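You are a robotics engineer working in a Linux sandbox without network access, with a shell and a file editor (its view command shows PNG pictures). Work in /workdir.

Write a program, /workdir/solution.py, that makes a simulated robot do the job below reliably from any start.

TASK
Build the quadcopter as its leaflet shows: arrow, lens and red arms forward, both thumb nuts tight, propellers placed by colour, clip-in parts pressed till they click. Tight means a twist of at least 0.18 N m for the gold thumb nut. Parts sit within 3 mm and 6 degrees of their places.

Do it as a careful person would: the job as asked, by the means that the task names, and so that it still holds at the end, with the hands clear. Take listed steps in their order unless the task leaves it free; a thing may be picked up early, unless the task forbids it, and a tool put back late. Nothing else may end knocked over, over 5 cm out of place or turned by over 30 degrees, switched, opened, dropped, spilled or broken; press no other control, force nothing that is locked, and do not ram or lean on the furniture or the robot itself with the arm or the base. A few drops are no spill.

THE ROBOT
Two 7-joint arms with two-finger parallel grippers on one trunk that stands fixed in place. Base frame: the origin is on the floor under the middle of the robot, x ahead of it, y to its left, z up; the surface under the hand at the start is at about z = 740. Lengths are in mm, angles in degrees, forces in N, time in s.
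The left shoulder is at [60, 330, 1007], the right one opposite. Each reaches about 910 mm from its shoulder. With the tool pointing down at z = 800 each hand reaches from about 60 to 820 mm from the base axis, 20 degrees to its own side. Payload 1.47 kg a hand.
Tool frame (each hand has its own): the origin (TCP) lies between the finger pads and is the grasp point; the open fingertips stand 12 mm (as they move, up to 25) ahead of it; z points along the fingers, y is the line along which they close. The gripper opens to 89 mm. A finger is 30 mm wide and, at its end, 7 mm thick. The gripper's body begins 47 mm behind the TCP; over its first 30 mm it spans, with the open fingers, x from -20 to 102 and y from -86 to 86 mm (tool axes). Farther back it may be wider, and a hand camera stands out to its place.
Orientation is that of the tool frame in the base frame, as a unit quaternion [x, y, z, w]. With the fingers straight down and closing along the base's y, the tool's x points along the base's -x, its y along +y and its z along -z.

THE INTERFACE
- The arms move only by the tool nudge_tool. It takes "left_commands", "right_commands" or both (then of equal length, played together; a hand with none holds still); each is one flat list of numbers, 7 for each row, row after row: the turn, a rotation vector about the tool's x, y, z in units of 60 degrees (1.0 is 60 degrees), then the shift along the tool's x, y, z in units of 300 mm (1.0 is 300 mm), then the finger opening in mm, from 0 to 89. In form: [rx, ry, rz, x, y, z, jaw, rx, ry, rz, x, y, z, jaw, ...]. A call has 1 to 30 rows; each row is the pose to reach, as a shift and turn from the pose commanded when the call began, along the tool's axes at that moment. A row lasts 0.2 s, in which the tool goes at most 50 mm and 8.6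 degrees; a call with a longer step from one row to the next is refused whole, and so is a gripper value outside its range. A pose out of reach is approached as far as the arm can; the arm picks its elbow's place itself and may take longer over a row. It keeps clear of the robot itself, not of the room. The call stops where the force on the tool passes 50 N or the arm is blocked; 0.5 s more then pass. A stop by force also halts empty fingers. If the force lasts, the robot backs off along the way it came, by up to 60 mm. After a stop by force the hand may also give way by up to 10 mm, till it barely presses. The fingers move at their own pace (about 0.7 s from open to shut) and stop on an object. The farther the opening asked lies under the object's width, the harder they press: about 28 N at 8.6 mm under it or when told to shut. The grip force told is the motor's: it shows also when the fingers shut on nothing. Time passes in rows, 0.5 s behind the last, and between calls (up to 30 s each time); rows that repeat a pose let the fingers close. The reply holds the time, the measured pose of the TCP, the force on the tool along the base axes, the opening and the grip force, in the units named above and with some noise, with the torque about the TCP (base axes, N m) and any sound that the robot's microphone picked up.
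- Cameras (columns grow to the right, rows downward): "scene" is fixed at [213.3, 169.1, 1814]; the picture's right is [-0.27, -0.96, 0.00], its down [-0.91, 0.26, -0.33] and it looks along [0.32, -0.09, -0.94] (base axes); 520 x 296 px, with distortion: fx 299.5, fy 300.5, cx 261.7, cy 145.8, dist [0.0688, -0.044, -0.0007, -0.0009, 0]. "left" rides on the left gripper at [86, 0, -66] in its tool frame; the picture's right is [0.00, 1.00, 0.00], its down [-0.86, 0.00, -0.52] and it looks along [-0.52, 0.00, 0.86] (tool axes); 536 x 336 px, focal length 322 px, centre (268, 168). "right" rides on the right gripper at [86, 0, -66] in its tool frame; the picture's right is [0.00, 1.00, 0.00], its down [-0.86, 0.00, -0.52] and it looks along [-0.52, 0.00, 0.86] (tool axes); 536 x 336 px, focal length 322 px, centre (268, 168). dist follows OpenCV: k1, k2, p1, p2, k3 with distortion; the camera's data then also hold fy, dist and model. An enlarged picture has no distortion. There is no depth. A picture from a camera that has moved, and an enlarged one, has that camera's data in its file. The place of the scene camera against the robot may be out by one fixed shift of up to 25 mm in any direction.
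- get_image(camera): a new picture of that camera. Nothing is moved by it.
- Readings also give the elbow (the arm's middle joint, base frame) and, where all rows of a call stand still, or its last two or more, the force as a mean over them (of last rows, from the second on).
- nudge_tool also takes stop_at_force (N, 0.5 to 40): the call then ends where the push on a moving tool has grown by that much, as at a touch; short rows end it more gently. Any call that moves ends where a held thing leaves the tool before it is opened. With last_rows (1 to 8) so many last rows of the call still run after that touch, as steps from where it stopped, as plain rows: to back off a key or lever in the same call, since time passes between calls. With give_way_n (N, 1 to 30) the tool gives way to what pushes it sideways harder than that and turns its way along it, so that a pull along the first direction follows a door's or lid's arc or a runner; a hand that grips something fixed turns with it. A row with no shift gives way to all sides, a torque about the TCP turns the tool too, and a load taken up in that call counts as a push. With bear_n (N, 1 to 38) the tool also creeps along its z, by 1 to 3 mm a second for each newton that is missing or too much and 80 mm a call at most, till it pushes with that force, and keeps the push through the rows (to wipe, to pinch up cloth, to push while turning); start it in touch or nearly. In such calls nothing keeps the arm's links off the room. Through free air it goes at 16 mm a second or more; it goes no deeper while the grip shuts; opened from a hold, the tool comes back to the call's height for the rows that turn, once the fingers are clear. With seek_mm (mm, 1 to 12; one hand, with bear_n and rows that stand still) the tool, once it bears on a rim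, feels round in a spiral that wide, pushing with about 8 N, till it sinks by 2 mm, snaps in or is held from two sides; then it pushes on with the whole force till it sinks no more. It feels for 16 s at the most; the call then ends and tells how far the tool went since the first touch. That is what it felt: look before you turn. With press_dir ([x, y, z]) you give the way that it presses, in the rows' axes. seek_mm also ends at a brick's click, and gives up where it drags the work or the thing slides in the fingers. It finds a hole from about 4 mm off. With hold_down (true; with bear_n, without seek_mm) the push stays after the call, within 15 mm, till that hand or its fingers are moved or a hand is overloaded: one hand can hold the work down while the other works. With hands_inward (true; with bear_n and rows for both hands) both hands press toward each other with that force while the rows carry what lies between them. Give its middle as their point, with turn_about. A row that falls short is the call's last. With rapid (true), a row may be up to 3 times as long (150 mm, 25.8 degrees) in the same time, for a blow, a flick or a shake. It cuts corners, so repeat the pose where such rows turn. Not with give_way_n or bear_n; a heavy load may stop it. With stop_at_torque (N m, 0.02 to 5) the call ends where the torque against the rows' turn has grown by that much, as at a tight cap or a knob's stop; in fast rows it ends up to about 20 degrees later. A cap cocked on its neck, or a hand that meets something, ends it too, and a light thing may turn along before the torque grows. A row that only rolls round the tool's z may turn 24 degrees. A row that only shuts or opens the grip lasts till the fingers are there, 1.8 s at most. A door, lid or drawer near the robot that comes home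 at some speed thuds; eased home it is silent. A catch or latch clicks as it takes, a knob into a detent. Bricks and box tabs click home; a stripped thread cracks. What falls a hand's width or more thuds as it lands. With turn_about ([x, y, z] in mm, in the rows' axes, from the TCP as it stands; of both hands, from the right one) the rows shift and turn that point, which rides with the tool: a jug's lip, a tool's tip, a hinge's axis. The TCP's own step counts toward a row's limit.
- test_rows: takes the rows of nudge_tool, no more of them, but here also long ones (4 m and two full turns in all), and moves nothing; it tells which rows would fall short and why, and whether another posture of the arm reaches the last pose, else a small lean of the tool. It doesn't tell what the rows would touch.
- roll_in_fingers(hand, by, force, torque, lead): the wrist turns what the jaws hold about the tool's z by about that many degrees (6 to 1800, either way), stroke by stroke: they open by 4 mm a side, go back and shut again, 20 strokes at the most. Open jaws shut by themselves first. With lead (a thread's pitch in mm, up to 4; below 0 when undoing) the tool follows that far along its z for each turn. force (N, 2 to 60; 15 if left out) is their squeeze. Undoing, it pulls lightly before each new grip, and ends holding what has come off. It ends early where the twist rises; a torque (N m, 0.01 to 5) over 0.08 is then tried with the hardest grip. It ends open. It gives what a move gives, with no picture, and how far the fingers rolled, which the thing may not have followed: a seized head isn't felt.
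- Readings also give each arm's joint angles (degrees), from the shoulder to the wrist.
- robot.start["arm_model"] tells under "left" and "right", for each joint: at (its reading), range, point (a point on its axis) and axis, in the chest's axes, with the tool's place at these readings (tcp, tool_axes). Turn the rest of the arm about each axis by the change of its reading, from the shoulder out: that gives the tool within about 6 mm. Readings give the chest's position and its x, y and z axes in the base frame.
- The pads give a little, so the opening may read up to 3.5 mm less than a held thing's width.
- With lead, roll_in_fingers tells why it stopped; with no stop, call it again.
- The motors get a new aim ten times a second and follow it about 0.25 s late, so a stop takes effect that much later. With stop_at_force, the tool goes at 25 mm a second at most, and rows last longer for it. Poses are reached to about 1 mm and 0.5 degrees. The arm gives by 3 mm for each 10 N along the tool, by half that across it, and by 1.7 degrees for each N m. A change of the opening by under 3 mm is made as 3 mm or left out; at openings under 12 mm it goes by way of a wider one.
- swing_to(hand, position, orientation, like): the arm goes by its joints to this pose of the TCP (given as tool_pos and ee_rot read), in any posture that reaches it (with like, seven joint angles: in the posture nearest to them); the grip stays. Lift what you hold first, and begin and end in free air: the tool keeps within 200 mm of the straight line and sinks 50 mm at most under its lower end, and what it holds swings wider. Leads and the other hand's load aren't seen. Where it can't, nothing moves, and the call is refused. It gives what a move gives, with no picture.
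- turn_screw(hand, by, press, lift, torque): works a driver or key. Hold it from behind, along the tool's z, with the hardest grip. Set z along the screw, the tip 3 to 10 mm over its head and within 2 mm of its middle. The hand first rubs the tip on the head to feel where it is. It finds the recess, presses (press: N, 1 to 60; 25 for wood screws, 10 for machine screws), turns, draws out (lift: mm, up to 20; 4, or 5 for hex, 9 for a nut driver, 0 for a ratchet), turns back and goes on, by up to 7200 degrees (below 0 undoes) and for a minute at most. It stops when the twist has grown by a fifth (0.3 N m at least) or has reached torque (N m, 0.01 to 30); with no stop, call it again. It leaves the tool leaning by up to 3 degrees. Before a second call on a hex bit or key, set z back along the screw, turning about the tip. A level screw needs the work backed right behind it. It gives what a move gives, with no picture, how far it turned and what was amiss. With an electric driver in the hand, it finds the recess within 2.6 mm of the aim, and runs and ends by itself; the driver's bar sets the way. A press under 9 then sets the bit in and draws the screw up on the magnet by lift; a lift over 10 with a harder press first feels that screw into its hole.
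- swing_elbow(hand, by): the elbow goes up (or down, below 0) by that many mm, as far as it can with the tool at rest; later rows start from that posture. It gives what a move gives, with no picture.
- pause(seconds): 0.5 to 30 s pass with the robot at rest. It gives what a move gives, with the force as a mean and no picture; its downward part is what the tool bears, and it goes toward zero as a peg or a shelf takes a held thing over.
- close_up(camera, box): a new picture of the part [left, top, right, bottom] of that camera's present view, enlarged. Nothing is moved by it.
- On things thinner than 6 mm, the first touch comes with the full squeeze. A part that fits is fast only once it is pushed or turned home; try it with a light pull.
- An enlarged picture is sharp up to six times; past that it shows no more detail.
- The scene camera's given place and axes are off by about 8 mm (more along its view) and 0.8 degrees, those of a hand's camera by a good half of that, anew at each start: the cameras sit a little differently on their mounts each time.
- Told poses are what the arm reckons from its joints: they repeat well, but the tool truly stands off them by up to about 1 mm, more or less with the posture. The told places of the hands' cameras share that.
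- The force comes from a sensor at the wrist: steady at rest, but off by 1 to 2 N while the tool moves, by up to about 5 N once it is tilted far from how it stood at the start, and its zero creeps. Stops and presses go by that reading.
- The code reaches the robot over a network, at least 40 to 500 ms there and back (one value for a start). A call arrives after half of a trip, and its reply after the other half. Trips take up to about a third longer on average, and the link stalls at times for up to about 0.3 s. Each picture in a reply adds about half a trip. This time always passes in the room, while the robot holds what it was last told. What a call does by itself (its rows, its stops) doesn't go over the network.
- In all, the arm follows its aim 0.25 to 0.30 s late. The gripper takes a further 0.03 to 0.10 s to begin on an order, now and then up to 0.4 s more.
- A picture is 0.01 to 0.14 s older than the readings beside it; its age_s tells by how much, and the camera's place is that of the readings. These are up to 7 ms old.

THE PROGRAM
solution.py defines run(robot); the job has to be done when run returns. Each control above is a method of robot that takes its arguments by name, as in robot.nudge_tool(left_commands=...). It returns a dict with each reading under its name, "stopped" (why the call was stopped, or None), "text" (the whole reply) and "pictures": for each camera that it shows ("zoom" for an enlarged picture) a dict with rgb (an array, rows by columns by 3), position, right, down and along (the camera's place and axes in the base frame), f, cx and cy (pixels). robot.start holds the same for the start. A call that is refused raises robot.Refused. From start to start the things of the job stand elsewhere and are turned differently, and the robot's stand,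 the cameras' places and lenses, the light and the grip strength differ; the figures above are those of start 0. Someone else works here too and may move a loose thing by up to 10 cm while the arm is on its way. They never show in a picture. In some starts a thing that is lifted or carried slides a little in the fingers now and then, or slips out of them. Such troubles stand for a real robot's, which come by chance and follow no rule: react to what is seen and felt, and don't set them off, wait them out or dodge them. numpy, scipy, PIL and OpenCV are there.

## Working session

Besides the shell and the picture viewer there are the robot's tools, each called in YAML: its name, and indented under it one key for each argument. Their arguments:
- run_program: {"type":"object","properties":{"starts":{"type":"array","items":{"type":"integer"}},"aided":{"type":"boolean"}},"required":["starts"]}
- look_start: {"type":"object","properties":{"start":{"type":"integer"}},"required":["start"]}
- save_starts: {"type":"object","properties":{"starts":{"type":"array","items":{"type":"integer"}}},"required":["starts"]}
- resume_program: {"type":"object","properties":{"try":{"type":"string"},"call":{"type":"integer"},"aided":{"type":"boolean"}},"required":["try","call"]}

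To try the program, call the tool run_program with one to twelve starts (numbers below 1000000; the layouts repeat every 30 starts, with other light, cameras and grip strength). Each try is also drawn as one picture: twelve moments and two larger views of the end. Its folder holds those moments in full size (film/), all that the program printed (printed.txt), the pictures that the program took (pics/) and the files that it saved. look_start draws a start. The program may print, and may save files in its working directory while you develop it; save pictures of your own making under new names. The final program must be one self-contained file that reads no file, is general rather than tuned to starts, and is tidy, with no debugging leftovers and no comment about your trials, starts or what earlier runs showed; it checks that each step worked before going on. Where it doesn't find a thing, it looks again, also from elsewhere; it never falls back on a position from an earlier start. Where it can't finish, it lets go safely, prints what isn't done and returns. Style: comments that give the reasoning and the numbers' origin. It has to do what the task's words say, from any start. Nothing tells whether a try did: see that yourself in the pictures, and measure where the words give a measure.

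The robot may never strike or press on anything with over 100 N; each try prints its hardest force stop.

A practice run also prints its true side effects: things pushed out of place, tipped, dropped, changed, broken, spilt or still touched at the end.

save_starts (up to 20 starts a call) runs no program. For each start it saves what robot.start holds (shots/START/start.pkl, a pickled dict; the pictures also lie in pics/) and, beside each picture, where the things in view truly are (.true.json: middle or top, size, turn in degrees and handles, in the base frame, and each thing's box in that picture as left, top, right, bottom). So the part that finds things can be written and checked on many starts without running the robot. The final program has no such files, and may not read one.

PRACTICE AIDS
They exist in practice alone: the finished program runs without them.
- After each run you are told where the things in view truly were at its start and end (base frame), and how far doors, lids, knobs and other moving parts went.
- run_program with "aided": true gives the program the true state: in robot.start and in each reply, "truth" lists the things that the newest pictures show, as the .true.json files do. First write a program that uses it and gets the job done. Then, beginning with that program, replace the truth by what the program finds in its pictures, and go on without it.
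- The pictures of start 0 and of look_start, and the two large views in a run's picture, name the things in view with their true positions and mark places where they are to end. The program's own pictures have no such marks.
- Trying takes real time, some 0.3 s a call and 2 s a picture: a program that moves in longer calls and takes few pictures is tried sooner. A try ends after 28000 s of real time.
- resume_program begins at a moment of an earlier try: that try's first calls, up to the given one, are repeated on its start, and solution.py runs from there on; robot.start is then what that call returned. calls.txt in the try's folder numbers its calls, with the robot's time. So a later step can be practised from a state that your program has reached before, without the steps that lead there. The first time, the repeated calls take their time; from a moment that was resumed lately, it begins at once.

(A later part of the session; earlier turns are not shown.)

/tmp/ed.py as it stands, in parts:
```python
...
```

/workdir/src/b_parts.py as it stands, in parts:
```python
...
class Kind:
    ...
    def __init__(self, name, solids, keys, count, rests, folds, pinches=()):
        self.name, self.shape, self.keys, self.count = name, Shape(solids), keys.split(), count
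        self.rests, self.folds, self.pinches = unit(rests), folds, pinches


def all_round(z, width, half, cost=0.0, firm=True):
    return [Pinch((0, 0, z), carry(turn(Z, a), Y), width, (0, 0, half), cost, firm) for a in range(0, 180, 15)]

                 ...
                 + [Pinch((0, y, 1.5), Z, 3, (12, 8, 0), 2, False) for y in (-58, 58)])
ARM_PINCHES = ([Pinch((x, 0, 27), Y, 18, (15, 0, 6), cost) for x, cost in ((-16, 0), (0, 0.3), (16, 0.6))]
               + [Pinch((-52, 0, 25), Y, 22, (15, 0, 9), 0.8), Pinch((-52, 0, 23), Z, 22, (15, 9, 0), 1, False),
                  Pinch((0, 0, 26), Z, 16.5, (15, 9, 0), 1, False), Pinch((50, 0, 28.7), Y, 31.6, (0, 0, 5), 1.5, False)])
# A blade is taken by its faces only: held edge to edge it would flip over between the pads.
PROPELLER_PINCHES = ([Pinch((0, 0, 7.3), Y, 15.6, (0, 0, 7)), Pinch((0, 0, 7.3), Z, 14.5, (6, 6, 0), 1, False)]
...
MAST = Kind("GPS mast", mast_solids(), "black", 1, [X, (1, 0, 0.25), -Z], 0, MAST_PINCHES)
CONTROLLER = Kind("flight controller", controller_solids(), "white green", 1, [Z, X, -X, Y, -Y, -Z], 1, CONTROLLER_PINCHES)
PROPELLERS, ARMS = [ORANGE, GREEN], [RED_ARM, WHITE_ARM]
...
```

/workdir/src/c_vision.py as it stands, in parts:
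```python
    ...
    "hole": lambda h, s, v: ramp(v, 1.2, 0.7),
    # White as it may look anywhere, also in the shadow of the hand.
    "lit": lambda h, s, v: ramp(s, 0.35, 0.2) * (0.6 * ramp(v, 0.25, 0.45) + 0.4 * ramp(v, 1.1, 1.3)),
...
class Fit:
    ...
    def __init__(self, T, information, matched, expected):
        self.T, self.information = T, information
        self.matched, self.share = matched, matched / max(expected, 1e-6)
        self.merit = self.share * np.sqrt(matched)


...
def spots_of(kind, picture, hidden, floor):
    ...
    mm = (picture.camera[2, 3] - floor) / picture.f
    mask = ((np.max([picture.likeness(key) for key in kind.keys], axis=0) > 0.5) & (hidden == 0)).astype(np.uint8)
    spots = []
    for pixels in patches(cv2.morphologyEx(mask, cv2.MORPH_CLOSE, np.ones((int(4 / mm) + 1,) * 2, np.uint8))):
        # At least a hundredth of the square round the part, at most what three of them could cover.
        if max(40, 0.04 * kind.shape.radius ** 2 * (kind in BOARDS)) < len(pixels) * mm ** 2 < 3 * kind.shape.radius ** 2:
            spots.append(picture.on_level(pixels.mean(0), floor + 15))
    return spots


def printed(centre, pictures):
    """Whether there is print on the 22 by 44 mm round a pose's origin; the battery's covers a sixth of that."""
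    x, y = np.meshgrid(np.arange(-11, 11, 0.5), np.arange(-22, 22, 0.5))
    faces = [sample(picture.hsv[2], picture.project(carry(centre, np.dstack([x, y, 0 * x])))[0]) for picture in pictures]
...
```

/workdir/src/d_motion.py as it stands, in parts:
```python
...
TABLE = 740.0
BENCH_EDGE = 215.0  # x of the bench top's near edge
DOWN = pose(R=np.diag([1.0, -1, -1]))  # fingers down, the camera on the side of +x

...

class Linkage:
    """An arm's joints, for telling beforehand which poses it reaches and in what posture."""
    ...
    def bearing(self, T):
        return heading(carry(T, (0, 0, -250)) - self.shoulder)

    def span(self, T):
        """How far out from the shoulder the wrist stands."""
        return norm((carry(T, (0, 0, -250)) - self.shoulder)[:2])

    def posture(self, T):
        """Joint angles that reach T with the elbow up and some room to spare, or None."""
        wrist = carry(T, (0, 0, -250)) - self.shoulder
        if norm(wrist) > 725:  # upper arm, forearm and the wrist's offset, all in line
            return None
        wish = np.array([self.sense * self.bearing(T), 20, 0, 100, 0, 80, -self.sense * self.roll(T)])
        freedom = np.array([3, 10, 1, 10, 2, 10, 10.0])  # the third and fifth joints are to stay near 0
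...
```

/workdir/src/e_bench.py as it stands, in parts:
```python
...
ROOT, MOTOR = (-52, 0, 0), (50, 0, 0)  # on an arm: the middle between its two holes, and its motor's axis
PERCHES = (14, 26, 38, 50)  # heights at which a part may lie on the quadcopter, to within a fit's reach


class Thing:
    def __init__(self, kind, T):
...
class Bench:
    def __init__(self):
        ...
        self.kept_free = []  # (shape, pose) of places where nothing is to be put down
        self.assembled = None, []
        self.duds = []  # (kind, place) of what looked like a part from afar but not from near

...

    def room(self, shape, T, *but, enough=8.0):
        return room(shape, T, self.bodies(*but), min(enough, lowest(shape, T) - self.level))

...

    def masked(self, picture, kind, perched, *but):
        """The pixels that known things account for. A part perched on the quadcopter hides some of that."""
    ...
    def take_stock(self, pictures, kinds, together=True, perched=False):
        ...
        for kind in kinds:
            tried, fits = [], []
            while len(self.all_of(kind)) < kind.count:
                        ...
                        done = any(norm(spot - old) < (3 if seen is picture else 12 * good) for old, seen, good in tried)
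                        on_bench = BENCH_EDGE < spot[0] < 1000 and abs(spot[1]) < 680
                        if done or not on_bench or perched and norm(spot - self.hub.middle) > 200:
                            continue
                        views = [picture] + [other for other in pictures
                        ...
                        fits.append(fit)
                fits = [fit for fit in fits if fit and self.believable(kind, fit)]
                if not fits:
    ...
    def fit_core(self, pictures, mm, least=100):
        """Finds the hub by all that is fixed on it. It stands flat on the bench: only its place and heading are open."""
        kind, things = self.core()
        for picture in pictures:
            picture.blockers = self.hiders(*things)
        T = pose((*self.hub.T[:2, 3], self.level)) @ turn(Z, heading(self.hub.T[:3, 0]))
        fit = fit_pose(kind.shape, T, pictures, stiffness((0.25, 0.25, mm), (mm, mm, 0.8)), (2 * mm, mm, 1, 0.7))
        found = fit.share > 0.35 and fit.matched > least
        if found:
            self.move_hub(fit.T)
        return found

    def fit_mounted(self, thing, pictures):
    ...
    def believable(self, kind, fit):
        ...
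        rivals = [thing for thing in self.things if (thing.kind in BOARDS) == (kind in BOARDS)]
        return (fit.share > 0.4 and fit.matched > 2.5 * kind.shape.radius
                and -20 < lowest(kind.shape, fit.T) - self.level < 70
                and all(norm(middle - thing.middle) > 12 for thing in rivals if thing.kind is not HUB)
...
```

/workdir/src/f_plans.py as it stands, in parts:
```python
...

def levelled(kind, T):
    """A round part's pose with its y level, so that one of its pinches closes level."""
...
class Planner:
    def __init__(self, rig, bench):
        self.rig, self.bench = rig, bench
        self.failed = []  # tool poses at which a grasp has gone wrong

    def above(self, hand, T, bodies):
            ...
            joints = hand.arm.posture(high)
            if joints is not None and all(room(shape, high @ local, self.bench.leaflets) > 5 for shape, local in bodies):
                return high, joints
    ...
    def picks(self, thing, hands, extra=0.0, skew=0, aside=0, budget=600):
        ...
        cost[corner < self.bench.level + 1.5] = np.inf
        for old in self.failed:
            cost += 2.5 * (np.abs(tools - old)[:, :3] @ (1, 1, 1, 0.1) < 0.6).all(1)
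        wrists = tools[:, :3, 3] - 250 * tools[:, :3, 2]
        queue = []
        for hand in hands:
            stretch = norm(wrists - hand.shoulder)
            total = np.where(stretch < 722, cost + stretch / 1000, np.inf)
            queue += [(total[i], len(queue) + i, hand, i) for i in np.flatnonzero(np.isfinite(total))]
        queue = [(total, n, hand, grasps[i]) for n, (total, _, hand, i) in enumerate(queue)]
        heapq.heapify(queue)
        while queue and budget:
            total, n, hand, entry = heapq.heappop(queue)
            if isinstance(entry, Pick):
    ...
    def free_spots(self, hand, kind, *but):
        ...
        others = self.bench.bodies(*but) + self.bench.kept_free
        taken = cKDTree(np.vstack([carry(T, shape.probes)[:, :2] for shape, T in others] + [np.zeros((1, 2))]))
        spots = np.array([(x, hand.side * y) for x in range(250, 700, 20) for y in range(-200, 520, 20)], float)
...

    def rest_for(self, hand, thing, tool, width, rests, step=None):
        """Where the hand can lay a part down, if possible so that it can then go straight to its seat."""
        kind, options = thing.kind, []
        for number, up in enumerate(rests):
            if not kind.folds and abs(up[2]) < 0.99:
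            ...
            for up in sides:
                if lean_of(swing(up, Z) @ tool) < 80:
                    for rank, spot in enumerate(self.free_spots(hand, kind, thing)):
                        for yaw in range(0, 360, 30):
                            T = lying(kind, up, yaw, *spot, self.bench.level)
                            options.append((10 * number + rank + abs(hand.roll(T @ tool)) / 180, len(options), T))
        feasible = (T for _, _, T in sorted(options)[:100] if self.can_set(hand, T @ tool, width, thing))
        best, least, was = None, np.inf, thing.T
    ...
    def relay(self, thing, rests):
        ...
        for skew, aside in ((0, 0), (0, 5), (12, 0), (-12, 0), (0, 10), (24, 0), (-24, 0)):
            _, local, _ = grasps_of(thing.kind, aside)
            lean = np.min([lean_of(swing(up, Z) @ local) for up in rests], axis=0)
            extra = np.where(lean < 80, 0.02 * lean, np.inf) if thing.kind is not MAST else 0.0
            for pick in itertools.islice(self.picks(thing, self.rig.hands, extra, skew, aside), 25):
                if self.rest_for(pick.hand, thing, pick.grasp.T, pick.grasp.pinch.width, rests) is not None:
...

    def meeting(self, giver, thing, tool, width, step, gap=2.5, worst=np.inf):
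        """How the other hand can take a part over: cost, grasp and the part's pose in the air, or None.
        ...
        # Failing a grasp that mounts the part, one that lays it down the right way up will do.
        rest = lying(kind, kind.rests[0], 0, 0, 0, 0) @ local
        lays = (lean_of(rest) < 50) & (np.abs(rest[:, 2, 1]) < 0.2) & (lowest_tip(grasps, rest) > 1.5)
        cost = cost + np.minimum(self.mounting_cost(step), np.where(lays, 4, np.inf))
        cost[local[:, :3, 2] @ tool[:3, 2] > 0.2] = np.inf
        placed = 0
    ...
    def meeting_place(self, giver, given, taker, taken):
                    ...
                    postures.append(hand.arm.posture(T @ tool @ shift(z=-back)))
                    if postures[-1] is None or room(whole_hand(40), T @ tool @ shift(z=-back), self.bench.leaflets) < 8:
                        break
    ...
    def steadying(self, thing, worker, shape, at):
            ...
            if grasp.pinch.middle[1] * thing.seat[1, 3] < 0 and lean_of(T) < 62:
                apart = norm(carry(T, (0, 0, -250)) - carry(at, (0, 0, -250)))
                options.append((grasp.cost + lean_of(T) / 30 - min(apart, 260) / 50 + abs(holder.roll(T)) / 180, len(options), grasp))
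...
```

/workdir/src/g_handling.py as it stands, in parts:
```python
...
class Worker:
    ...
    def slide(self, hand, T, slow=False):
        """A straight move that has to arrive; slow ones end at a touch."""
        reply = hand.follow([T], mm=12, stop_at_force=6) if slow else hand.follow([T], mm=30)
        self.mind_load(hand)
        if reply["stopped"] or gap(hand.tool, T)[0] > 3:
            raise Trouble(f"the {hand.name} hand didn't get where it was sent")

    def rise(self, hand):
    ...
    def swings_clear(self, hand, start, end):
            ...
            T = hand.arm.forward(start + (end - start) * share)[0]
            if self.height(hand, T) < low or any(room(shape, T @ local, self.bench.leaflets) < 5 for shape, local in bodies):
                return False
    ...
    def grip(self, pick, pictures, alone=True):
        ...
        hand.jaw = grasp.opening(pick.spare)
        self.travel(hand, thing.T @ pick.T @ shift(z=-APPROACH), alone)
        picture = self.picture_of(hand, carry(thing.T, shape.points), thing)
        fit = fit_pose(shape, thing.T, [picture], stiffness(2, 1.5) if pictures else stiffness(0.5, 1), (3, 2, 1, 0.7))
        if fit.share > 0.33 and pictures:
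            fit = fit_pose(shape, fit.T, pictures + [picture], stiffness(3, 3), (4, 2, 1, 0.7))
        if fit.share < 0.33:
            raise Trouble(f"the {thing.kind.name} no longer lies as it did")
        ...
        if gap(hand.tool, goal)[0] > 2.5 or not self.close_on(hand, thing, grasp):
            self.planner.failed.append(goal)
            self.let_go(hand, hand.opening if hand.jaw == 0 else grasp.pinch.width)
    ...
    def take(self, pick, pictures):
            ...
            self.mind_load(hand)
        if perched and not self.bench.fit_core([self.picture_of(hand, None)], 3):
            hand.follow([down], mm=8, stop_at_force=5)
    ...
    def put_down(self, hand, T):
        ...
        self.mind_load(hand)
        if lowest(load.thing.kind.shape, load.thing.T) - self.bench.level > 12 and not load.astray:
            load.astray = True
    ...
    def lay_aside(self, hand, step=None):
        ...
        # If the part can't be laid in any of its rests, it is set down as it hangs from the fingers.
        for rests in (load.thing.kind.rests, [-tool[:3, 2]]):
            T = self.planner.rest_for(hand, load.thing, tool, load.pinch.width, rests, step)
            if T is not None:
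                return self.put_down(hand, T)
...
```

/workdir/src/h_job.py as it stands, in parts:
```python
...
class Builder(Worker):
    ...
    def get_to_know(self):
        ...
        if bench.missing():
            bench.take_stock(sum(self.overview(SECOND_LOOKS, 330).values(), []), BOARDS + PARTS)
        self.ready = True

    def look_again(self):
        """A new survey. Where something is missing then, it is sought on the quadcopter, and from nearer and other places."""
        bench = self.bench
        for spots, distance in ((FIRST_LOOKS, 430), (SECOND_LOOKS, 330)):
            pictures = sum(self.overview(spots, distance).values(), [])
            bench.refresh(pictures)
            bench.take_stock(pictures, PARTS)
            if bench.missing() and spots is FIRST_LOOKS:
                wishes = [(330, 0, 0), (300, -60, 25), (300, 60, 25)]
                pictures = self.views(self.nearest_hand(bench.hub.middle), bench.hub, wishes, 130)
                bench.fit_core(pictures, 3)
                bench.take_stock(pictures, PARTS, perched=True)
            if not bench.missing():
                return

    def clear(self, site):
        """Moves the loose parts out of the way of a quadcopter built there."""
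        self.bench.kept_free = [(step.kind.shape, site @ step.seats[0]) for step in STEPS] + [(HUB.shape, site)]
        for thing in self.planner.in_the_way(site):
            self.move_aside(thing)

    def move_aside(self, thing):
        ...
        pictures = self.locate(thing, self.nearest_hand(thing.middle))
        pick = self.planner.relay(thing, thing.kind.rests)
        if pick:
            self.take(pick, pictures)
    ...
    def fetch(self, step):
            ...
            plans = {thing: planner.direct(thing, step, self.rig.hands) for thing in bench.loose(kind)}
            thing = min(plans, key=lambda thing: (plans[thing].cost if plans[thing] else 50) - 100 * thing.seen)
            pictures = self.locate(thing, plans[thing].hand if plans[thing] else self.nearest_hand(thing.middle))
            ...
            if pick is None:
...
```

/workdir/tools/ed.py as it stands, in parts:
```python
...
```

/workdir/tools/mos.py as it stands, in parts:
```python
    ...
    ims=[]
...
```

```bash
cd /workdir; cp -r src /tmp/src_028; cat > /tmp/e1.py <<'E'
import sys; sys.path.insert(0,'/workdir/tools')
from ed import *
# ---- parts
sub('b_parts.py','''        self.rests, self.folds, self.pinches = unit(rests), folds, pinches
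''','''        self.rests, self.folds, self.pinches = unit(rests), folds, pinches
        # On top of other things it may also lie on an edge or upside down, though hardly on end.
        ups = unit([v for v in itertools.product((0, 1, -1), repeat=3) if 0 < np.abs(v).sum() < 3 and (folds or v[0] >= v[1] == 0)])
        self.tumbles = [*self.rests] + [up for up in ups if np.ptp(self.shape.points @ up) < 75 and (self.rests @ up).max() < 0.9]
''')
between('b_parts.py','ARM_PINCHES = ','# A blade is taken','''# The motor is an arm's heavy end: held by its root, the arm droops.
ARM_PINCHES = ([Pinch((x, 0, 27), Y, 18, (15, 0, 6), cost) for x, cost in ((-16, 0), (0, 0.3), (16, 0.6))]
               + [Pinch((-52, 0, 25), Y, 22, (15, 0, 9), 2.5), Pinch((50, 0, 28.7), Y, 31.6, (0, 0, 5), 1.5, False)]
               + [Pinch((x, 0, 34 - width / 2), Z, width, (15, 9, 0), cost, False)
                  for x, width, cost in ((18, 15, 1), (-16, 18.6, 2), (-52, 22, 4))])
''')
sub('b_parts.py','"white green", 1','"white green black", 1')
# ---- vision
sub('c_vision.py','''    # White as it may look anywhere''','''    # A dark patch under 61 pixels wide on a brighter ground: not a shadow, which is wide or soft.
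    "blot": lambda h, s, v: ramp(v / cv2.morphologyEx(v + 0.01, cv2.MORPH_CLOSE, np.ones((61, 61))), 0.85, 0.7) * LOOKS["dark"](h, s, v),
    "bench": lambda h, s, v: ramp(s, 0.2, 0.12) * band(v, 0.45, 1.3, 0.05),
    # White as it may look anywhere''')
sub('c_vision.py','''        self.matched, self.share = matched, matched / max(expected, 1e-6)
''','''        self.matched, self.expected, self.share = matched, expected, matched / max(expected, 1e-6)
''')
between('c_vision.py','''    mask = ((np.max([picture.likeness(key)''','def printed','''    spots = []
    for key in kind.keys:
        mask = ((picture.likeness("blot" if key == "black" else key) > 0.5) & (hidden == 0)).astype(np.uint8)
        for pixels in patches(cv2.morphologyEx(mask, cv2.MORPH_CLOSE, np.ones((int(4 / mm) + 1,) * 2, np.uint8))):
            # At least a hundredth of the square round a board, at most what three of the parts could cover.
            if max(40, 0.04 * kind.shape.radius ** 2 * (kind in BOARDS)) < len(pixels) * mm ** 2 < 3 * kind.shape.radius ** 2:
                spots.append(picture.on_level(pixels.mean(0), floor + 15))
    return spots


''')
# ---- motion
sub('d_motion.py','''BENCH_EDGE = 215.0  # x of the bench top's near edge
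''','''BENCH_EDGE, WALL = 215.0, 975.0  # x of the bench top's near edge, and of the wall behind it at its nearest
''')
sub('d_motion.py','''        wrist = carry(T, (0, 0, -250)) - self.shoulder
        if norm(wrist) > 725:  # upper arm, forearm and the wrist's offset, all in line
            return None
''','''        wrist, girdle = wrist_of(T), abs(self.shoulder[1])
        # 725 mm are upper arm, forearm and the wrist's offset, all in line; 165 mm keep the wrist off the shoulders.
        if norm(wrist - self.shoulder) > 725 or norm(wrist - (self.shoulder[0], np.clip(wrist[1], -girdle, girdle), self.shoulder[2])) < 165:
            return None
''')
sub('d_motion.py','''class Linkage:''','''def wrist_of(T):
    """The wrist's place for one or many tool poses."""
    return T[..., :3, 3] - 250 * T[..., :3, 2]


class Linkage:''')
sub('d_motion.py','heading(carry(T, (0, 0, -250)) - self.shoulder)','heading(wrist_of(T) - self.shoulder)')
sub('d_motion.py','norm((carry(T, (0, 0, -250)) - self.shoulder)[:2])','norm((wrist_of(T) - self.shoulder)[:2])')
# ---- bench
sub('e_bench.py','may lie on the quadcopter, to within','may lie on others, to within')
sub('e_bench.py','''        self.assembled = None, []
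''','''        self.foreign = np.zeros((1, 2))  # places that are neither bare bench nor part of this kit
        self.assembled = None, []
''')
sub('e_bench.py','''    def room(self, shape, T, *but, enough=8.0):
''','''    def behind(self, shape, T):
        """The room left between a shape and the leaflets or the wall, which are too high to pass over."""
        return room(shape, T, self.leaflets, min(8.0, WALL - carry(T, shape.points)[:, 0].max()))

    def room(self, shape, T, *but, enough=8.0):
''')
between('e_bench.py','    def masked(self','            tried, fits = [], []','''    def find_foreign(self, pictures):
        """Notes where the bench ends or other people's things stand."""
        for picture in pictures:
            odd = (picture.likeness("bench") < 0.5) & (cover(picture, picture.hands + self.bodies(), 14) == 0)
            odd = cv2.morphologyEx(odd.astype(np.uint8), cv2.MORPH_OPEN, np.ones((3, 3), np.uint8))
            self.foreign = np.vstack([self.foreign, picture.on_level(4 * np.argwhere(odd[::4, ::4])[:, ::-1], self.level)[:, :2]])

    def masked(self, picture, kind, perched, *but):
        """The pixels that known things account for. A part that is perched on them hides some of that."""
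        known = self.bodies() if kind in BOARDS else self.leaflets + ([] if perched else self.hiders(*but))
        alike = cover(picture, self.hiders(*but) if perched else [], 2, kind.keys)
        return cover(picture, picture.hands, 10) | cover(picture, known, 2) | alike

    def seek(self, kind, pictures, spot, radius, floor, hidden, perched):
        """The best fit of a kind round a spot, lying on that floor or perched on other things; or None."""
        pixel = pictures[0].project(spot)[0]
        top = max([0] + [carry(T, shape.points)[:, 2].max() for shape, T in self.hiders()
                         if perched and shape.clearance(carry(inv(T), [spot]))[0] < kind.shape.radius])
        places = [(spot, floor)] + [(pictures[0].on_level(pixel, self.level + up + 15), self.level + up)
                                    for up in PERCHES if self.level + up < top + 6]
        fits = [recognise(kind, pictures, place, radius, height, hidden, kind.tumbles if perched else kind.rests)
                for place, height in places]
        return max(filter(None, fits), key=lambda fit: fit.merit, default=None)

    def take_stock(self, pictures, kinds, least=0.4, together=True, perched=False):
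        """Seeks all that is missing of these kinds, and takes fits in which at least that share of the outline shows.

        Pictures agree, and are used together, only once the cameras are calibrated.
        """
        for kind in kinds:
''')
sub('e_bench.py','''                        on_bench = BENCH_EDGE < spot[0] < 1000 and abs(spot[1]) < 680
                        if done or not on_bench or perched and norm(spot - self.hub.middle) > 200:
''','''                        if done or not on_bench(spot):
''')
sub('e_bench.py','if fit and self.believable(kind, fit)]','if fit and fit.share > least and self.believable(kind, fit)]')
sub('e_bench.py','''        return (fit.share > 0.4 and fit.matched > 2.5 * kind.shape.radius
                and -20 <''','''        return (fit.matched > 2.5 * kind.shape.radius and on_bench(middle) and -20 <''')
sub('e_bench.py','''class Thing:''','''def on_bench(point):
    return BENCH_EDGE - 5 < point[0] < WALL and abs(point[1]) < 680


class Thing:''')
sub('e_bench.py','''        """Finds the hub by all that is fixed on it. It stands flat on the bench: only its place and heading are open."""
''','''        """Finds the hub by all that is fixed on it. It stands flat on the bench: only its place and heading are open.

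        Tells whether least mm of its outline were found; None if too little of it is in view to say.
        """
''')
sub('e_bench.py','''        found = fit.share > 0.35 and fit.matched > least
        if found:
            self.move_hub(fit.T)
        return found
''','''        if fit.share > 0.35 and fit.matched > least:
            self.move_hub(fit.T)
            return True
        return False if fit.expected > least / 0.35 else None
''')
# ---- plans
sub('f_plans.py','''        self.failed = []  # tool poses at which a grasp has gone wrong''','''        self.failed = []  # (hand, tool pose) at which a grasp has gone wrong''')
sub('f_plans.py','all(room(shape, high @ local, self.bench.leaflets) > 5 for','all(self.bench.behind(shape, high @ local) > 5 for')
sub('f_plans.py','room(whole_hand(40), T @ tool @ shift(z=-back), self.bench.leaflets) < 8','self.bench.behind(whole_hand(40), T @ tool @ shift(z=-back)) < 8')
sub('f_plans.py','''        for old in self.failed:
            cost += 2.5 * (np.abs(tools - old)[:, :3] @ (1, 1, 1, 0.1) < 0.6).all(1)
        wrists = tools[:, :3, 3] - 250 * tools[:, :3, 2]
        queue = []
        for hand in hands:
            stretch = norm(wrists - hand.shoulder)
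            total = np.where(stretch < 722, cost + stretch / 1000, np.inf)
''','''        queue = []
        for hand in hands:
            stretch = norm(wrist_of(tools) - hand.shoulder)
            total = np.where(stretch < 722, cost + stretch / 1000, np.inf)
            # After a failure the same grasp is avoided, and to a lesser degree the same posture.
            for who, old in self.failed:
                total += 2.5 * (np.abs(tools - old)[:, :3] @ (1, 1, 1, 0.1) < 0.6).all(1)
                total += 1.5 * (who is hand) * (norm(wrist_of(tools) - wrist_of(old)) < 90)
''')
sub('f_plans.py','''[:, :2] for shape, T in others] + [np.zeros((1, 2))]))''','''[:, :2] for shape, T in others] + [self.bench.foreign]))''')
sub('f_plans.py','''    def rest_for(self, hand, thing, tool, width, rests, step=None):
        """Where the hand can lay a part down, if possible so that it can then go straight to its seat."""
        kind, options = thing.kind, []
''','''    def rest_for(self, hand, thing, tool, width, rests, step=None, fall=0.0):
        """Where the hand can lay a part down, if possible so that it can then go straight to its seat.

        Where the fingertips reach lower than the part, it may be left to fall by so many mm.
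        """
        kind, options, spots = thing.kind, [], self.free_spots(hand, thing.kind, thing)
''')
sub('f_plans.py','''                if lean_of(swing(up, Z) @ tool) < 80:
                    for rank, spot in enumerate(self.free_spots(hand, kind, thing)):
                        for yaw in range(0, 360, 30):
                            T = lying(kind, up, yaw, *spot, self.bench.level)
                            options.append((10 * number + rank + abs(hand.roll(T @ tool)) / 180, len(options), T))
''','''                lift = max(0, 1 - lowest(whole_hand(min(89, round(width) + 8)), lying(kind, up, 0, 0, 0, 0) @ tool) + 0.7 * bool(fall))
                if lean_of(swing(up, Z) @ tool) < 80 and lift <= fall:
                    for (rank, spot), yaw in itertools.product(enumerate(spots), range(0, 360, 30)):
                        T = lying(kind, up, yaw, *spot, self.bench.level + lift)
                        options.append((10 * number + rank + abs(hand.roll(T @ tool)) / 180, len(options), T))
''')
sub('f_plans.py','''            _, local, _ = grasps_of(thing.kind, aside)
            lean = np.min([lean_of(swing(up, Z) @ local) for up in rests], axis=0)
            extra = np.where(lean < 80, 0.02 * lean, np.inf) if thing.kind is not MAST else 0.0
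''','''            extra = np.min([laying_cost(thing.kind, up, aside) for up in rests], axis=0) if thing.kind is not MAST else 0.0
''')
sub('f_plans.py','''def levelled(''','''def laying_cost(kind, up, aside=0):
    """What each grasp costs when the part is laid on the bench with it, in that rest."""
    grasps, local, _ = grasps_of(kind, aside)
    tools = lying(kind, up, 0, 0, 0, 0) @ local
    lays = (lean_of(tools) < 80) & (np.abs(tools[:, 2, 1]) < 0.2) & (lowest_tip(grasps, tools) > 1.2)
    return np.where(lays, 0.02 * lean_of(tools), np.inf)


def levelled(''')
sub('f_plans.py','''        rest = lying(kind, kind.rests[0], 0, 0, 0, 0) @ local
        lays = (lean_of(rest) < 50) & (np.abs(rest[:, 2, 1]) < 0.2) & (lowest_tip(grasps, rest) > 1.5)
        cost = cost + np.minimum(self.mounting_cost(step), np.where(lays, 4, np.inf))
''','''        cost = cost + np.minimum(self.mounting_cost(step), np.where(laying_cost(kind, kind.rests[0]) < 1, 4, np.inf))
''')
sub('f_plans.py','''    def meeting(self''','''    def any_pick(self, thing):
        """A pick after which a part can be laid down in any rest; failing that, any at all; or None."""
        return self.relay(thing, thing.kind.rests) or next(self.picks(thing, self.rig.hands), None)

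    def meeting(self''')
sub('f_plans.py','norm(carry(T, (0, 0, -250)) - carry(at, (0, 0, -250)))','norm(wrist_of(T) - wrist_of(at))')
# ---- handling
sub('g_handling.py','''        reply = hand.follow([T], mm=12, stop_at_force=6) if slow else hand.follow([T], mm=30)
        self.mind_load(hand)
        if reply["stopped"] or gap(hand.tool, T)[0] > 3:
            raise Trouble(f"the {hand.name} hand didn't get where it was sent")
''','''        for _ in range(2):
            reply = hand.follow([T], mm=12, stop_at_force=6) if slow else hand.follow([T], mm=30)
            self.mind_load(hand)
            if reply["stopped"]:
                break
            if gap(hand.tool, T)[0] < 3:
                return
        raise Trouble(f"the {hand.name} hand didn't get where it was sent")
''')
sub('g_handling.py','any(room(shape, T @ local, self.bench.leaflets) < 5 for','any(self.bench.behind(shape, T @ local) < 5 for')
sub('g_handling.py','''        self.travel(hand, thing.T @ pick.T @ shift(z=-APPROACH), alone)
''','''        try:
            self.travel(hand, thing.T @ pick.T @ shift(z=-APPROACH), alone)
        except Trouble:
            self.planner.failed.append((hand, thing.T @ pick.T))
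            raise
''')
sub('g_handling.py','self.planner.failed.append(goal)','self.planner.failed.append((hand, goal))')
sub('g_handling.py','if perched and not self.bench.fit_core([self.picture_of(hand, None)], 3):','if perched and self.bench.fit_core([self.picture_of(hand, None)], 3) is False:')
sub('g_handling.py','''        if lowest(load.thing.kind.shape, load.thing.T) - self.bench.level > 12 and not load.astray:''','''        if hand.tool[2, 3] - goal[2, 3] > 12 and not load.astray:''')
sub('g_handling.py','''        for rests in (load.thing.kind.rests, [-tool[:3, 2]]):
            T = self.planner.rest_for(hand, load.thing, tool, load.pinch.width, rests, step)
''','''        for rests, fall in ((load.thing.kind.rests, 0), (load.thing.kind.rests, 6), ([-tool[:3, 2]], 20)):
            T = self.planner.rest_for(hand, load.thing, tool, load.pinch.width, rests, step, fall)
''')
# ---- job
sub('h_job.py','''            bench.take_stock(sum(self.overview(SECOND_LOOKS, 330).values(), []), BOARDS + PARTS)
''','''            bench.take_stock(sum(self.overview(SECOND_LOOKS, 330).values(), []), BOARDS + PARTS)
        bench.find_foreign(pictures)
''')
between('h_job.py','    def look_again','    def clear(','''    def look_again(self):
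        """A new survey. What is missing then is sought on top of other things, and from nearer and other places."""
        bench = self.bench
        pictures = sum(self.overview(FIRST_LOOKS).values(), [])
        bench.refresh(pictures)
        # A poor fit may be a chance likeness; it is believed only when no more pictures are to be had.
        bench.take_stock(pictures, PARTS, 0.6)
        if bench.missing():
            near = self.views(self.nearest_hand(bench.hub.middle), bench.hub, [(330, 0, 0), (300, -60, 25), (300, 60, 25)], 130)
            bench.fit_core(near, 3)
            bench.take_stock(near + pictures, PARTS, 0.6, perched=True)
        if bench.missing():
            pictures = sum(self.overview(SECOND_LOOKS, 330).values(), [])
            bench.refresh(pictures)
            bench.take_stock(pictures, PARTS, 0.6)
            bench.take_stock(near + pictures, PARTS, perched=True)
        if bench.missing():
            bench.duds = []

''')
sub('h_job.py','''        pick = self.planner.relay(thing, thing.kind.rests)
''','''        pick = self.planner.any_pick(thing)
''')
sub('h_job.py','''(plans[thing].cost if plans[thing] else 50) - 100 * thing.seen)''','''(plans[thing].cost if plans[thing] else 50) - 100 * thing.seen - 200 * bench.perched(thing))''')
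sub('h_job.py','''or planner.relay(thing, kind.rests)
''','''or planner.any_pick(thing)
''')
E
python3 /tmp/e1.py && python3 tools/build.py && python3 tools/lint.py; cat tools/sim.py | head -60; cat /tmp/snaps.txt | head -3
```

```text
2420 lines
undefined log in push
undefined log in tighten
undefined rel in tighten
undefined log in turn_back
undefined log in straighten
unused ['run']
# kinematic dry run of the whole job from a snapshot: sim.py [-j mm] SNAP...
import sys; sys.path.insert(0,'/workdir/tools')
from off import *
import time,types,builtins
OUT=[]
def say(*a): OUT.append(' '.join(map(str,a)))
G['print']=say; G['log']=lambda *a:None; G['snapshot']=lambda *a:None
G['fit_pose']=lambda shape,T,*a,**k:Fit(T,None,1e4,1e4)
Bench.seek=lambda *a:None; Bench.masked=lambda *a:None
Hand.picture=lambda self,*a,**k:types.SimpleNamespace(tool=self.tool,hands=[],blockers=[])
Builder.look_again=lambda self:None
def nudge(self,poses,**o):
    for T in poses:
        j=self.arm.posture(T)
        if j is None:
            st=norm(carry(T,(0,0,-250))-self.shoulder)
            if st>716 or abs(self.roll(T))>173 or st<650:
                f=sys._getframe(1); names=[]
                while f and len(names)<4:
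                    if f.f_code.co_name not in('w','follow'): names.append(f.f_code.co_name)
                    f=f.f_back
                say('!reach',self.name,'st%.0f roll%.0f'%(st,self.roll(T)),'<'.join(names)); break
        else: self.joints=j
    self.tool=poses[-1]; self.rig.time+=.7+.2*len(poses)
    if self.jaw>0 or not self.load: self.opening=self.jaw
    return {'stopped':None}
Hand.nudge=nudge
def swing_to(self,T,j): self.rig.time+=1+np.abs(j-self.joints).max()/45; self.tool,self.joints=T,j; return {'stopped':None}
Hand.swing_to=swing_to
_close=Worker.close_on
def close_on(self,hand,thing,grasp):
    hand.jaw=0; hand.opening=grasp.pinch.width; hand.set_jaw=lambda j:None
    try: return _close(self,hand,thing,grasp)
    finally: del hand.set_jaw
Worker.close_on=close_on
def push(self,hand,home,force,rim=np.inf):
    hand.nudge([shift(z=home-hand.tool[2,3])@hand.tool]); self.rig.clicks+=force>20; self.rig.time+=12; return 0.
Builder.push=push
_put=Builder.put_down
def put_down(self,hand,T):
    t=hand.load.thing; _put(self,hand,T); t.T=T; say('put')
    if t.kind is HUB: self.bench.move_hub(T)
Builder.put_down=put_down
_take=Builder.take
def take(self,p,pics):
    l=lean_of(p.thing.T@p.T); sk=gap(p.T,p.grasp.T)[1]
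    if p.cost>4 or l>45 or sk>1 or p.spare<5: say('%s(%s w%.0f l%.0f c%.1f%s%s)'%(p.thing.kind.name,p.hand.name[0],p.grasp.pinch.width,l,p.cost,' sk%.0f'%sk*int(sk>1),' sp%d'%p.spare*int(p.spare<8)))
    else: say(p.thing.kind.name.split()[-1][:4])
    _take(self,p,pics)
Builder.take=take
_over=Builder.hand_over
def hand_over(self,*a): say('HANDOVER'); return _over(self,*a)
Builder.hand_over=hand_over
def call(self,control,**k): self.time+=60; return {'stopped':'torque asked','fingers rolled':2200,'left_torque':0,'right_torque':0}
Rig.call=call
def dry(f,jit=0,seed=0,edit=None):
    b=restore(None,f); OUT.clear(); b.rig.robot.Refused=KeyError; rng=np.random.default_rng(seed); t0=time.process_time()
    for t in b.bench.things:
        if t.kind not in BOARDS and jit: t.T=shift(*rng.normal(0,jit,2))@turned_about(t.T,t.middle,turn(Z,rng.normal(0,jit)))
    if edit: edit(b,rng)
runs/017_start69/s_hub_35.pkl
runs/018_start101/s_hub_35.pkl
runs/018_start115/s_hub_60.pkl
```

```bash
cd /workdir; cat > /tmp/e2.py <<'E'
import sys; sys.path.insert(0,'/workdir/tools')
from ed import *
sub('f_plans.py','step=None, fall=0.0):','step=None, fall=0.4):')
sub('f_plans.py','max(0, 1 - lowest(whole_hand(min(89, round(width) + 8)), lying(kind, up, 0, 0, 0, 0) @ tool) + 0.7 * bool(fall))','max(0, 1.2 - lowest(whole_hand(round(width)), lying(kind, up, 0, 0, 0, 0) @ tool))')
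sub('g_handling.py','((load.thing.kind.rests, 0), ','((load.thing.kind.rests, 0.4), ')
E
python3 /tmp/e2.py; cat > tools/fg.py <<'E'
import sys; sys.path.insert(0,'/workdir/tools')
from off import *
def pic(run,n,b):
    d=pickle.load(open('%s/p%03d.pkl'%(run,n),'rb')); data=dict(d['data'],rgb=cv2.imdecode(np.frombuffer(d['jpg'],np.uint8),1))
    h=getattr(b.rig,d['hand']); p=Picture(data,h.correction,h.grey); p.n=n; p.hands=[(fingers(round(d['opening'])),p.tool)]; return p
if __name__=='__main__':
  ims=[]
  for f in sys.argv[1:]:
    f='/workdir/'+f; b=restore(None,f); run=os.path.dirname(f); P=[pic(run,n,b) for n in range(1,7)]
    b.bench.find_foreign(P); im=np.full((200,330,3),255,np.uint8); px=lambda p:(int(165-p[1]/5),int(200-p[0]/5))
    for p in b.bench.foreign: cv2.circle(im,px(p),0,(0,0,255),-1)
    site=b.planner.site(); site=b.bench.hub.T if site is None else site
    b.bench.kept_free=[(s.kind.shape,site@s.seats[0]) for s in STEPS]
    for s,T in b.bench.bodies()+b.bench.kept_free:
        for p in carry(T,s.probes): cv2.circle(im,px(p),0,(90,90,90),-1)
    n=[]
    for h in b.rig.hands:
        sp=b.planner.free_spots(h,RED_ARM); n.append(len(sp))
        for p in sp: cv2.circle(im,px(p),15,(0,160,0),1)
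    cv2.putText(im,run.split('start')[1]+str(n),(3,195),0,.45,(0,0,0)); im[:,-1]=0; im[-1]=0; ims.append(im)
  while len(ims)%5: ims.append(ims[0]*0)
  cv2.imwrite('/workdir/view/m.png',np.vstack([np.hstack(ims[i:i+5]) for i in range(0,len(ims),5)]))
E
python3 tools/fg.py $(cat /tmp/snaps.txt)
```

```text
(no output)
```

View /workdir/view/m.png

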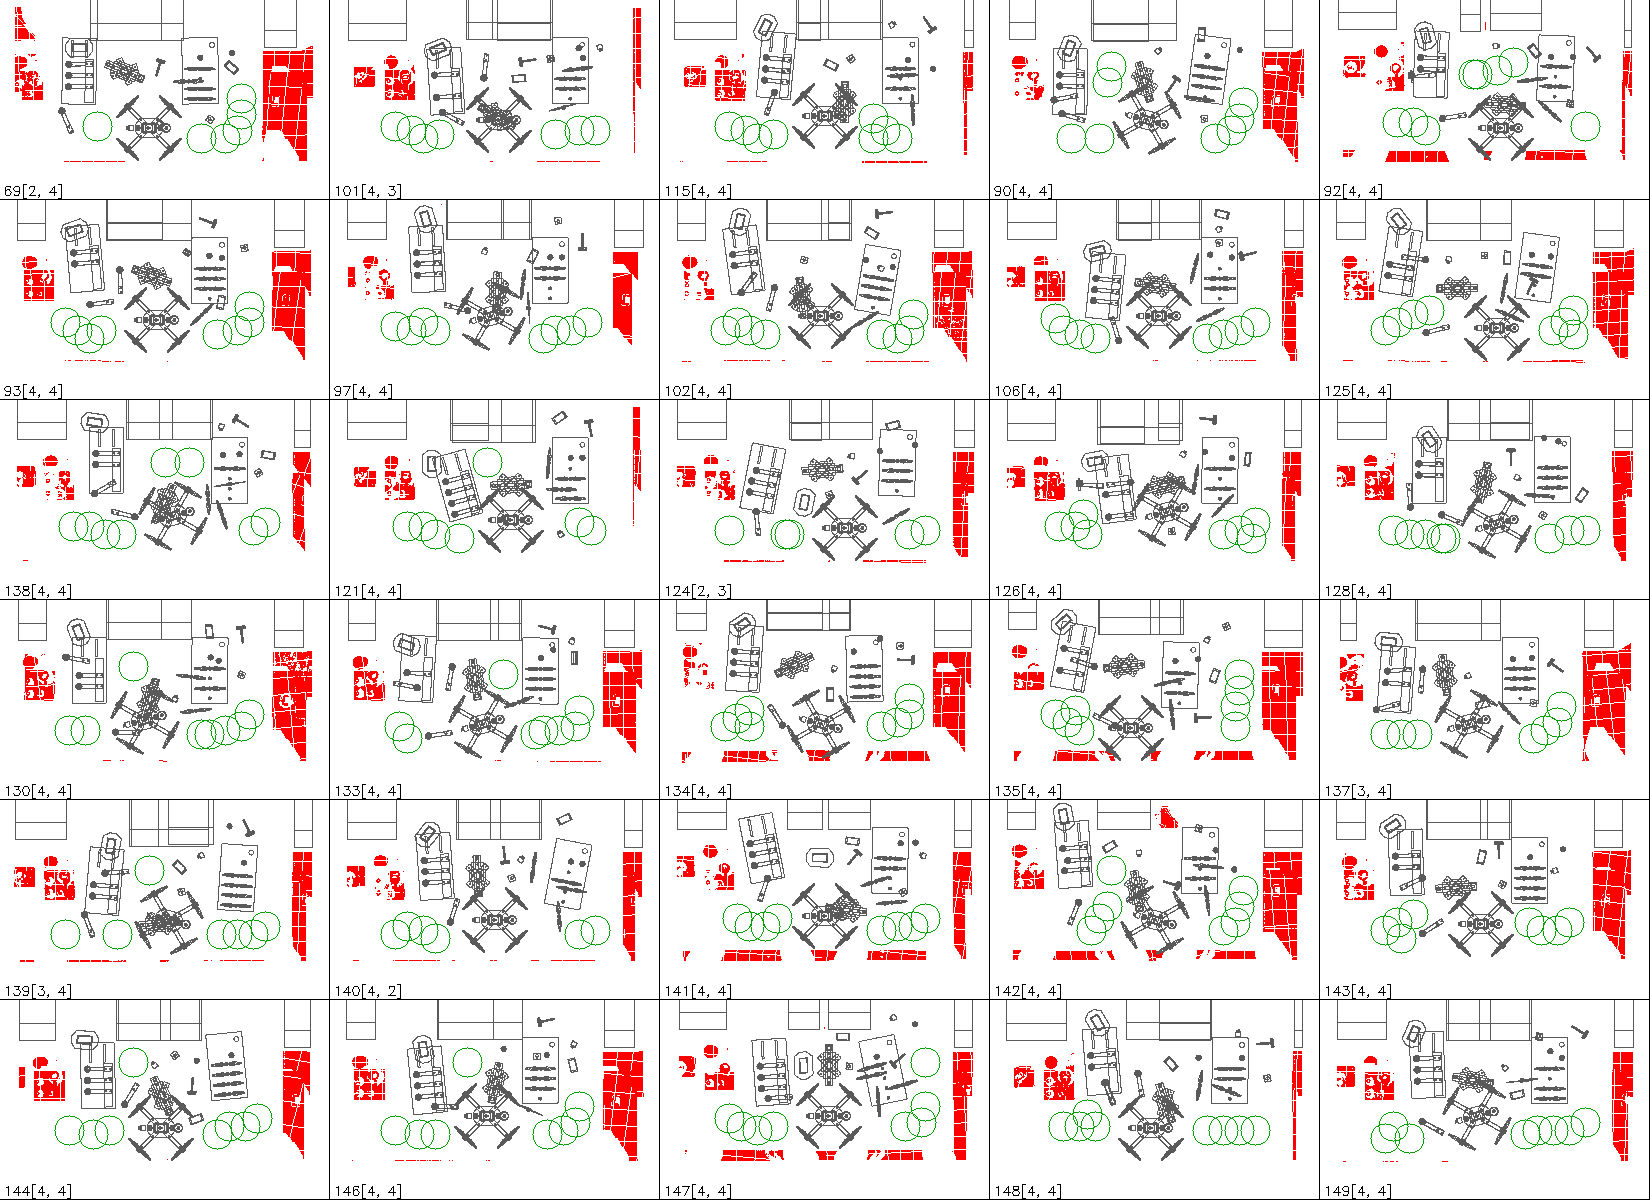

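```bash
cd /workdir; cat > /tmp/a3.py <<'E'
import sys; sys.path.insert(0,'/workdir/tools')
from fg import *
for f in sys.argv[1:]:
    f='/workdir/'+f; b=restore(None,f); run=os.path.dirname(f); P=[pic(run,n,b) for n in range(1,7)]
    b.bench.find_foreign(P); F=b.bench.foreign; m=F[(F[:,0]<300)&(np.abs(F[:,1])<420)&(F[:,0]>1)]
    site=b.planner.site(); site=b.bench.hub.T if site is None else site
    print(run[-4:],len(m),np.percentile(m[:,0],[50,90,98,100]) if len(m) else '', 'motor x',carry(site,SPINE)[:,0].min().round(), 'nearest part',min(t.middle[0] for t in b.bench.things).round())
E
python3 /tmp/a3.py $(cat /tmp/snaps.txt); python3 tools/vf.py 022_147 1 4 5 -n -s 1 -c 3; cp view/m.png view/m1.png;  python3 tools/vf.py 022_149 1 4 5 -n -s 1 -c 3; python3 -c "
import cv2,numpy as np
cv2.imwrite('view/m.png',np.vstack([cv2.imread('view/m1.png'),cv2.imread('view/m.png')]))"
```

```text
rt69 40 [191.2 191.4 191.4 191.5] motor x 254.0 nearest part 382.0
t101 42 [193.1 193.2 193.4 193.4] motor x 294.0 nearest part 414.0
t115 110 [191.4 193.7 194.1 194.3] motor x 314.0 nearest part 449.0
rt90 0  motor x 270.0 nearest part 406.0
rt92 914 [222.8 244.  245.1 245.3] motor x 254.0 nearest part 416.0
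rt93 30 [195.  195.2 195.3 195.3] motor x 294.0 nearest part 426.0
rt97 0  motor x 290.0 nearest part 459.0
t102 74 [193.5 196.  196.5 196.6] motor x 314.0 nearest part 401.0
t106 17 [197.1 197.1 197.1 197.1] motor x 314.0 nearest part 347.0
t125 90 [193.3 196.  196.3 196.4] motor x 254.0 nearest part 350.0
t138 0  motor x 290.0 nearest part 427.0
t121 0  motor x 294.0 nearest part 330.0
t124 136 [191.9 197.3 197.5 197.6] motor x 254.0 nearest part 390.0
t126 0  motor x 310.0 nearest part 343.0
t128 0  motor x 250.0 nearest part 405.0
t130 19 [196.2 196.7 196.8 196.8] motor x 270.0 nearest part 337.0
t133 33 [193.9 195.5 195.6 195.6] motor x 250.0 nearest part 327.0
t134 827 [221.6 243.4 247.5 248.8] motor x 250.0 nearest part 418.0
t135 667 [223.3 240.7 244.6 244.7] motor x 254.0 nearest part 395.0
t137 0  motor x 250.0 nearest part 435.0
t139 125 [196.6 197.4 197.5 197.6] motor x 270.0 nearest part 378.0
t140 71 [196.6 198.  198.  198.1] motor x 294.0 nearest part 418.0
t141 949 [223.9 243.  246.7 247.9] motor x 314.0 nearest part 451.0
t142 609 [225.9 243.8 246.  248.5] motor x 270.0 nearest part 440.0
t143 0  motor x 274.0 nearest part 361.0
t144 1 [202. 202. 202. 202.] motor x 254.0 nearest part 404.0
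t146 29 [195.5 195.5 195.5 195.6] motor x 314.0 nearest part 452.0
t147 762 [225.4 242.4 247.1 247.8] motor x 314.0 nearest part 491.0
t148 0  motor x 254.0 nearest part 484.0
t149 6 [194.9 194.9 194.9 194.9] motor x 290.0 nearest part 367.0
```

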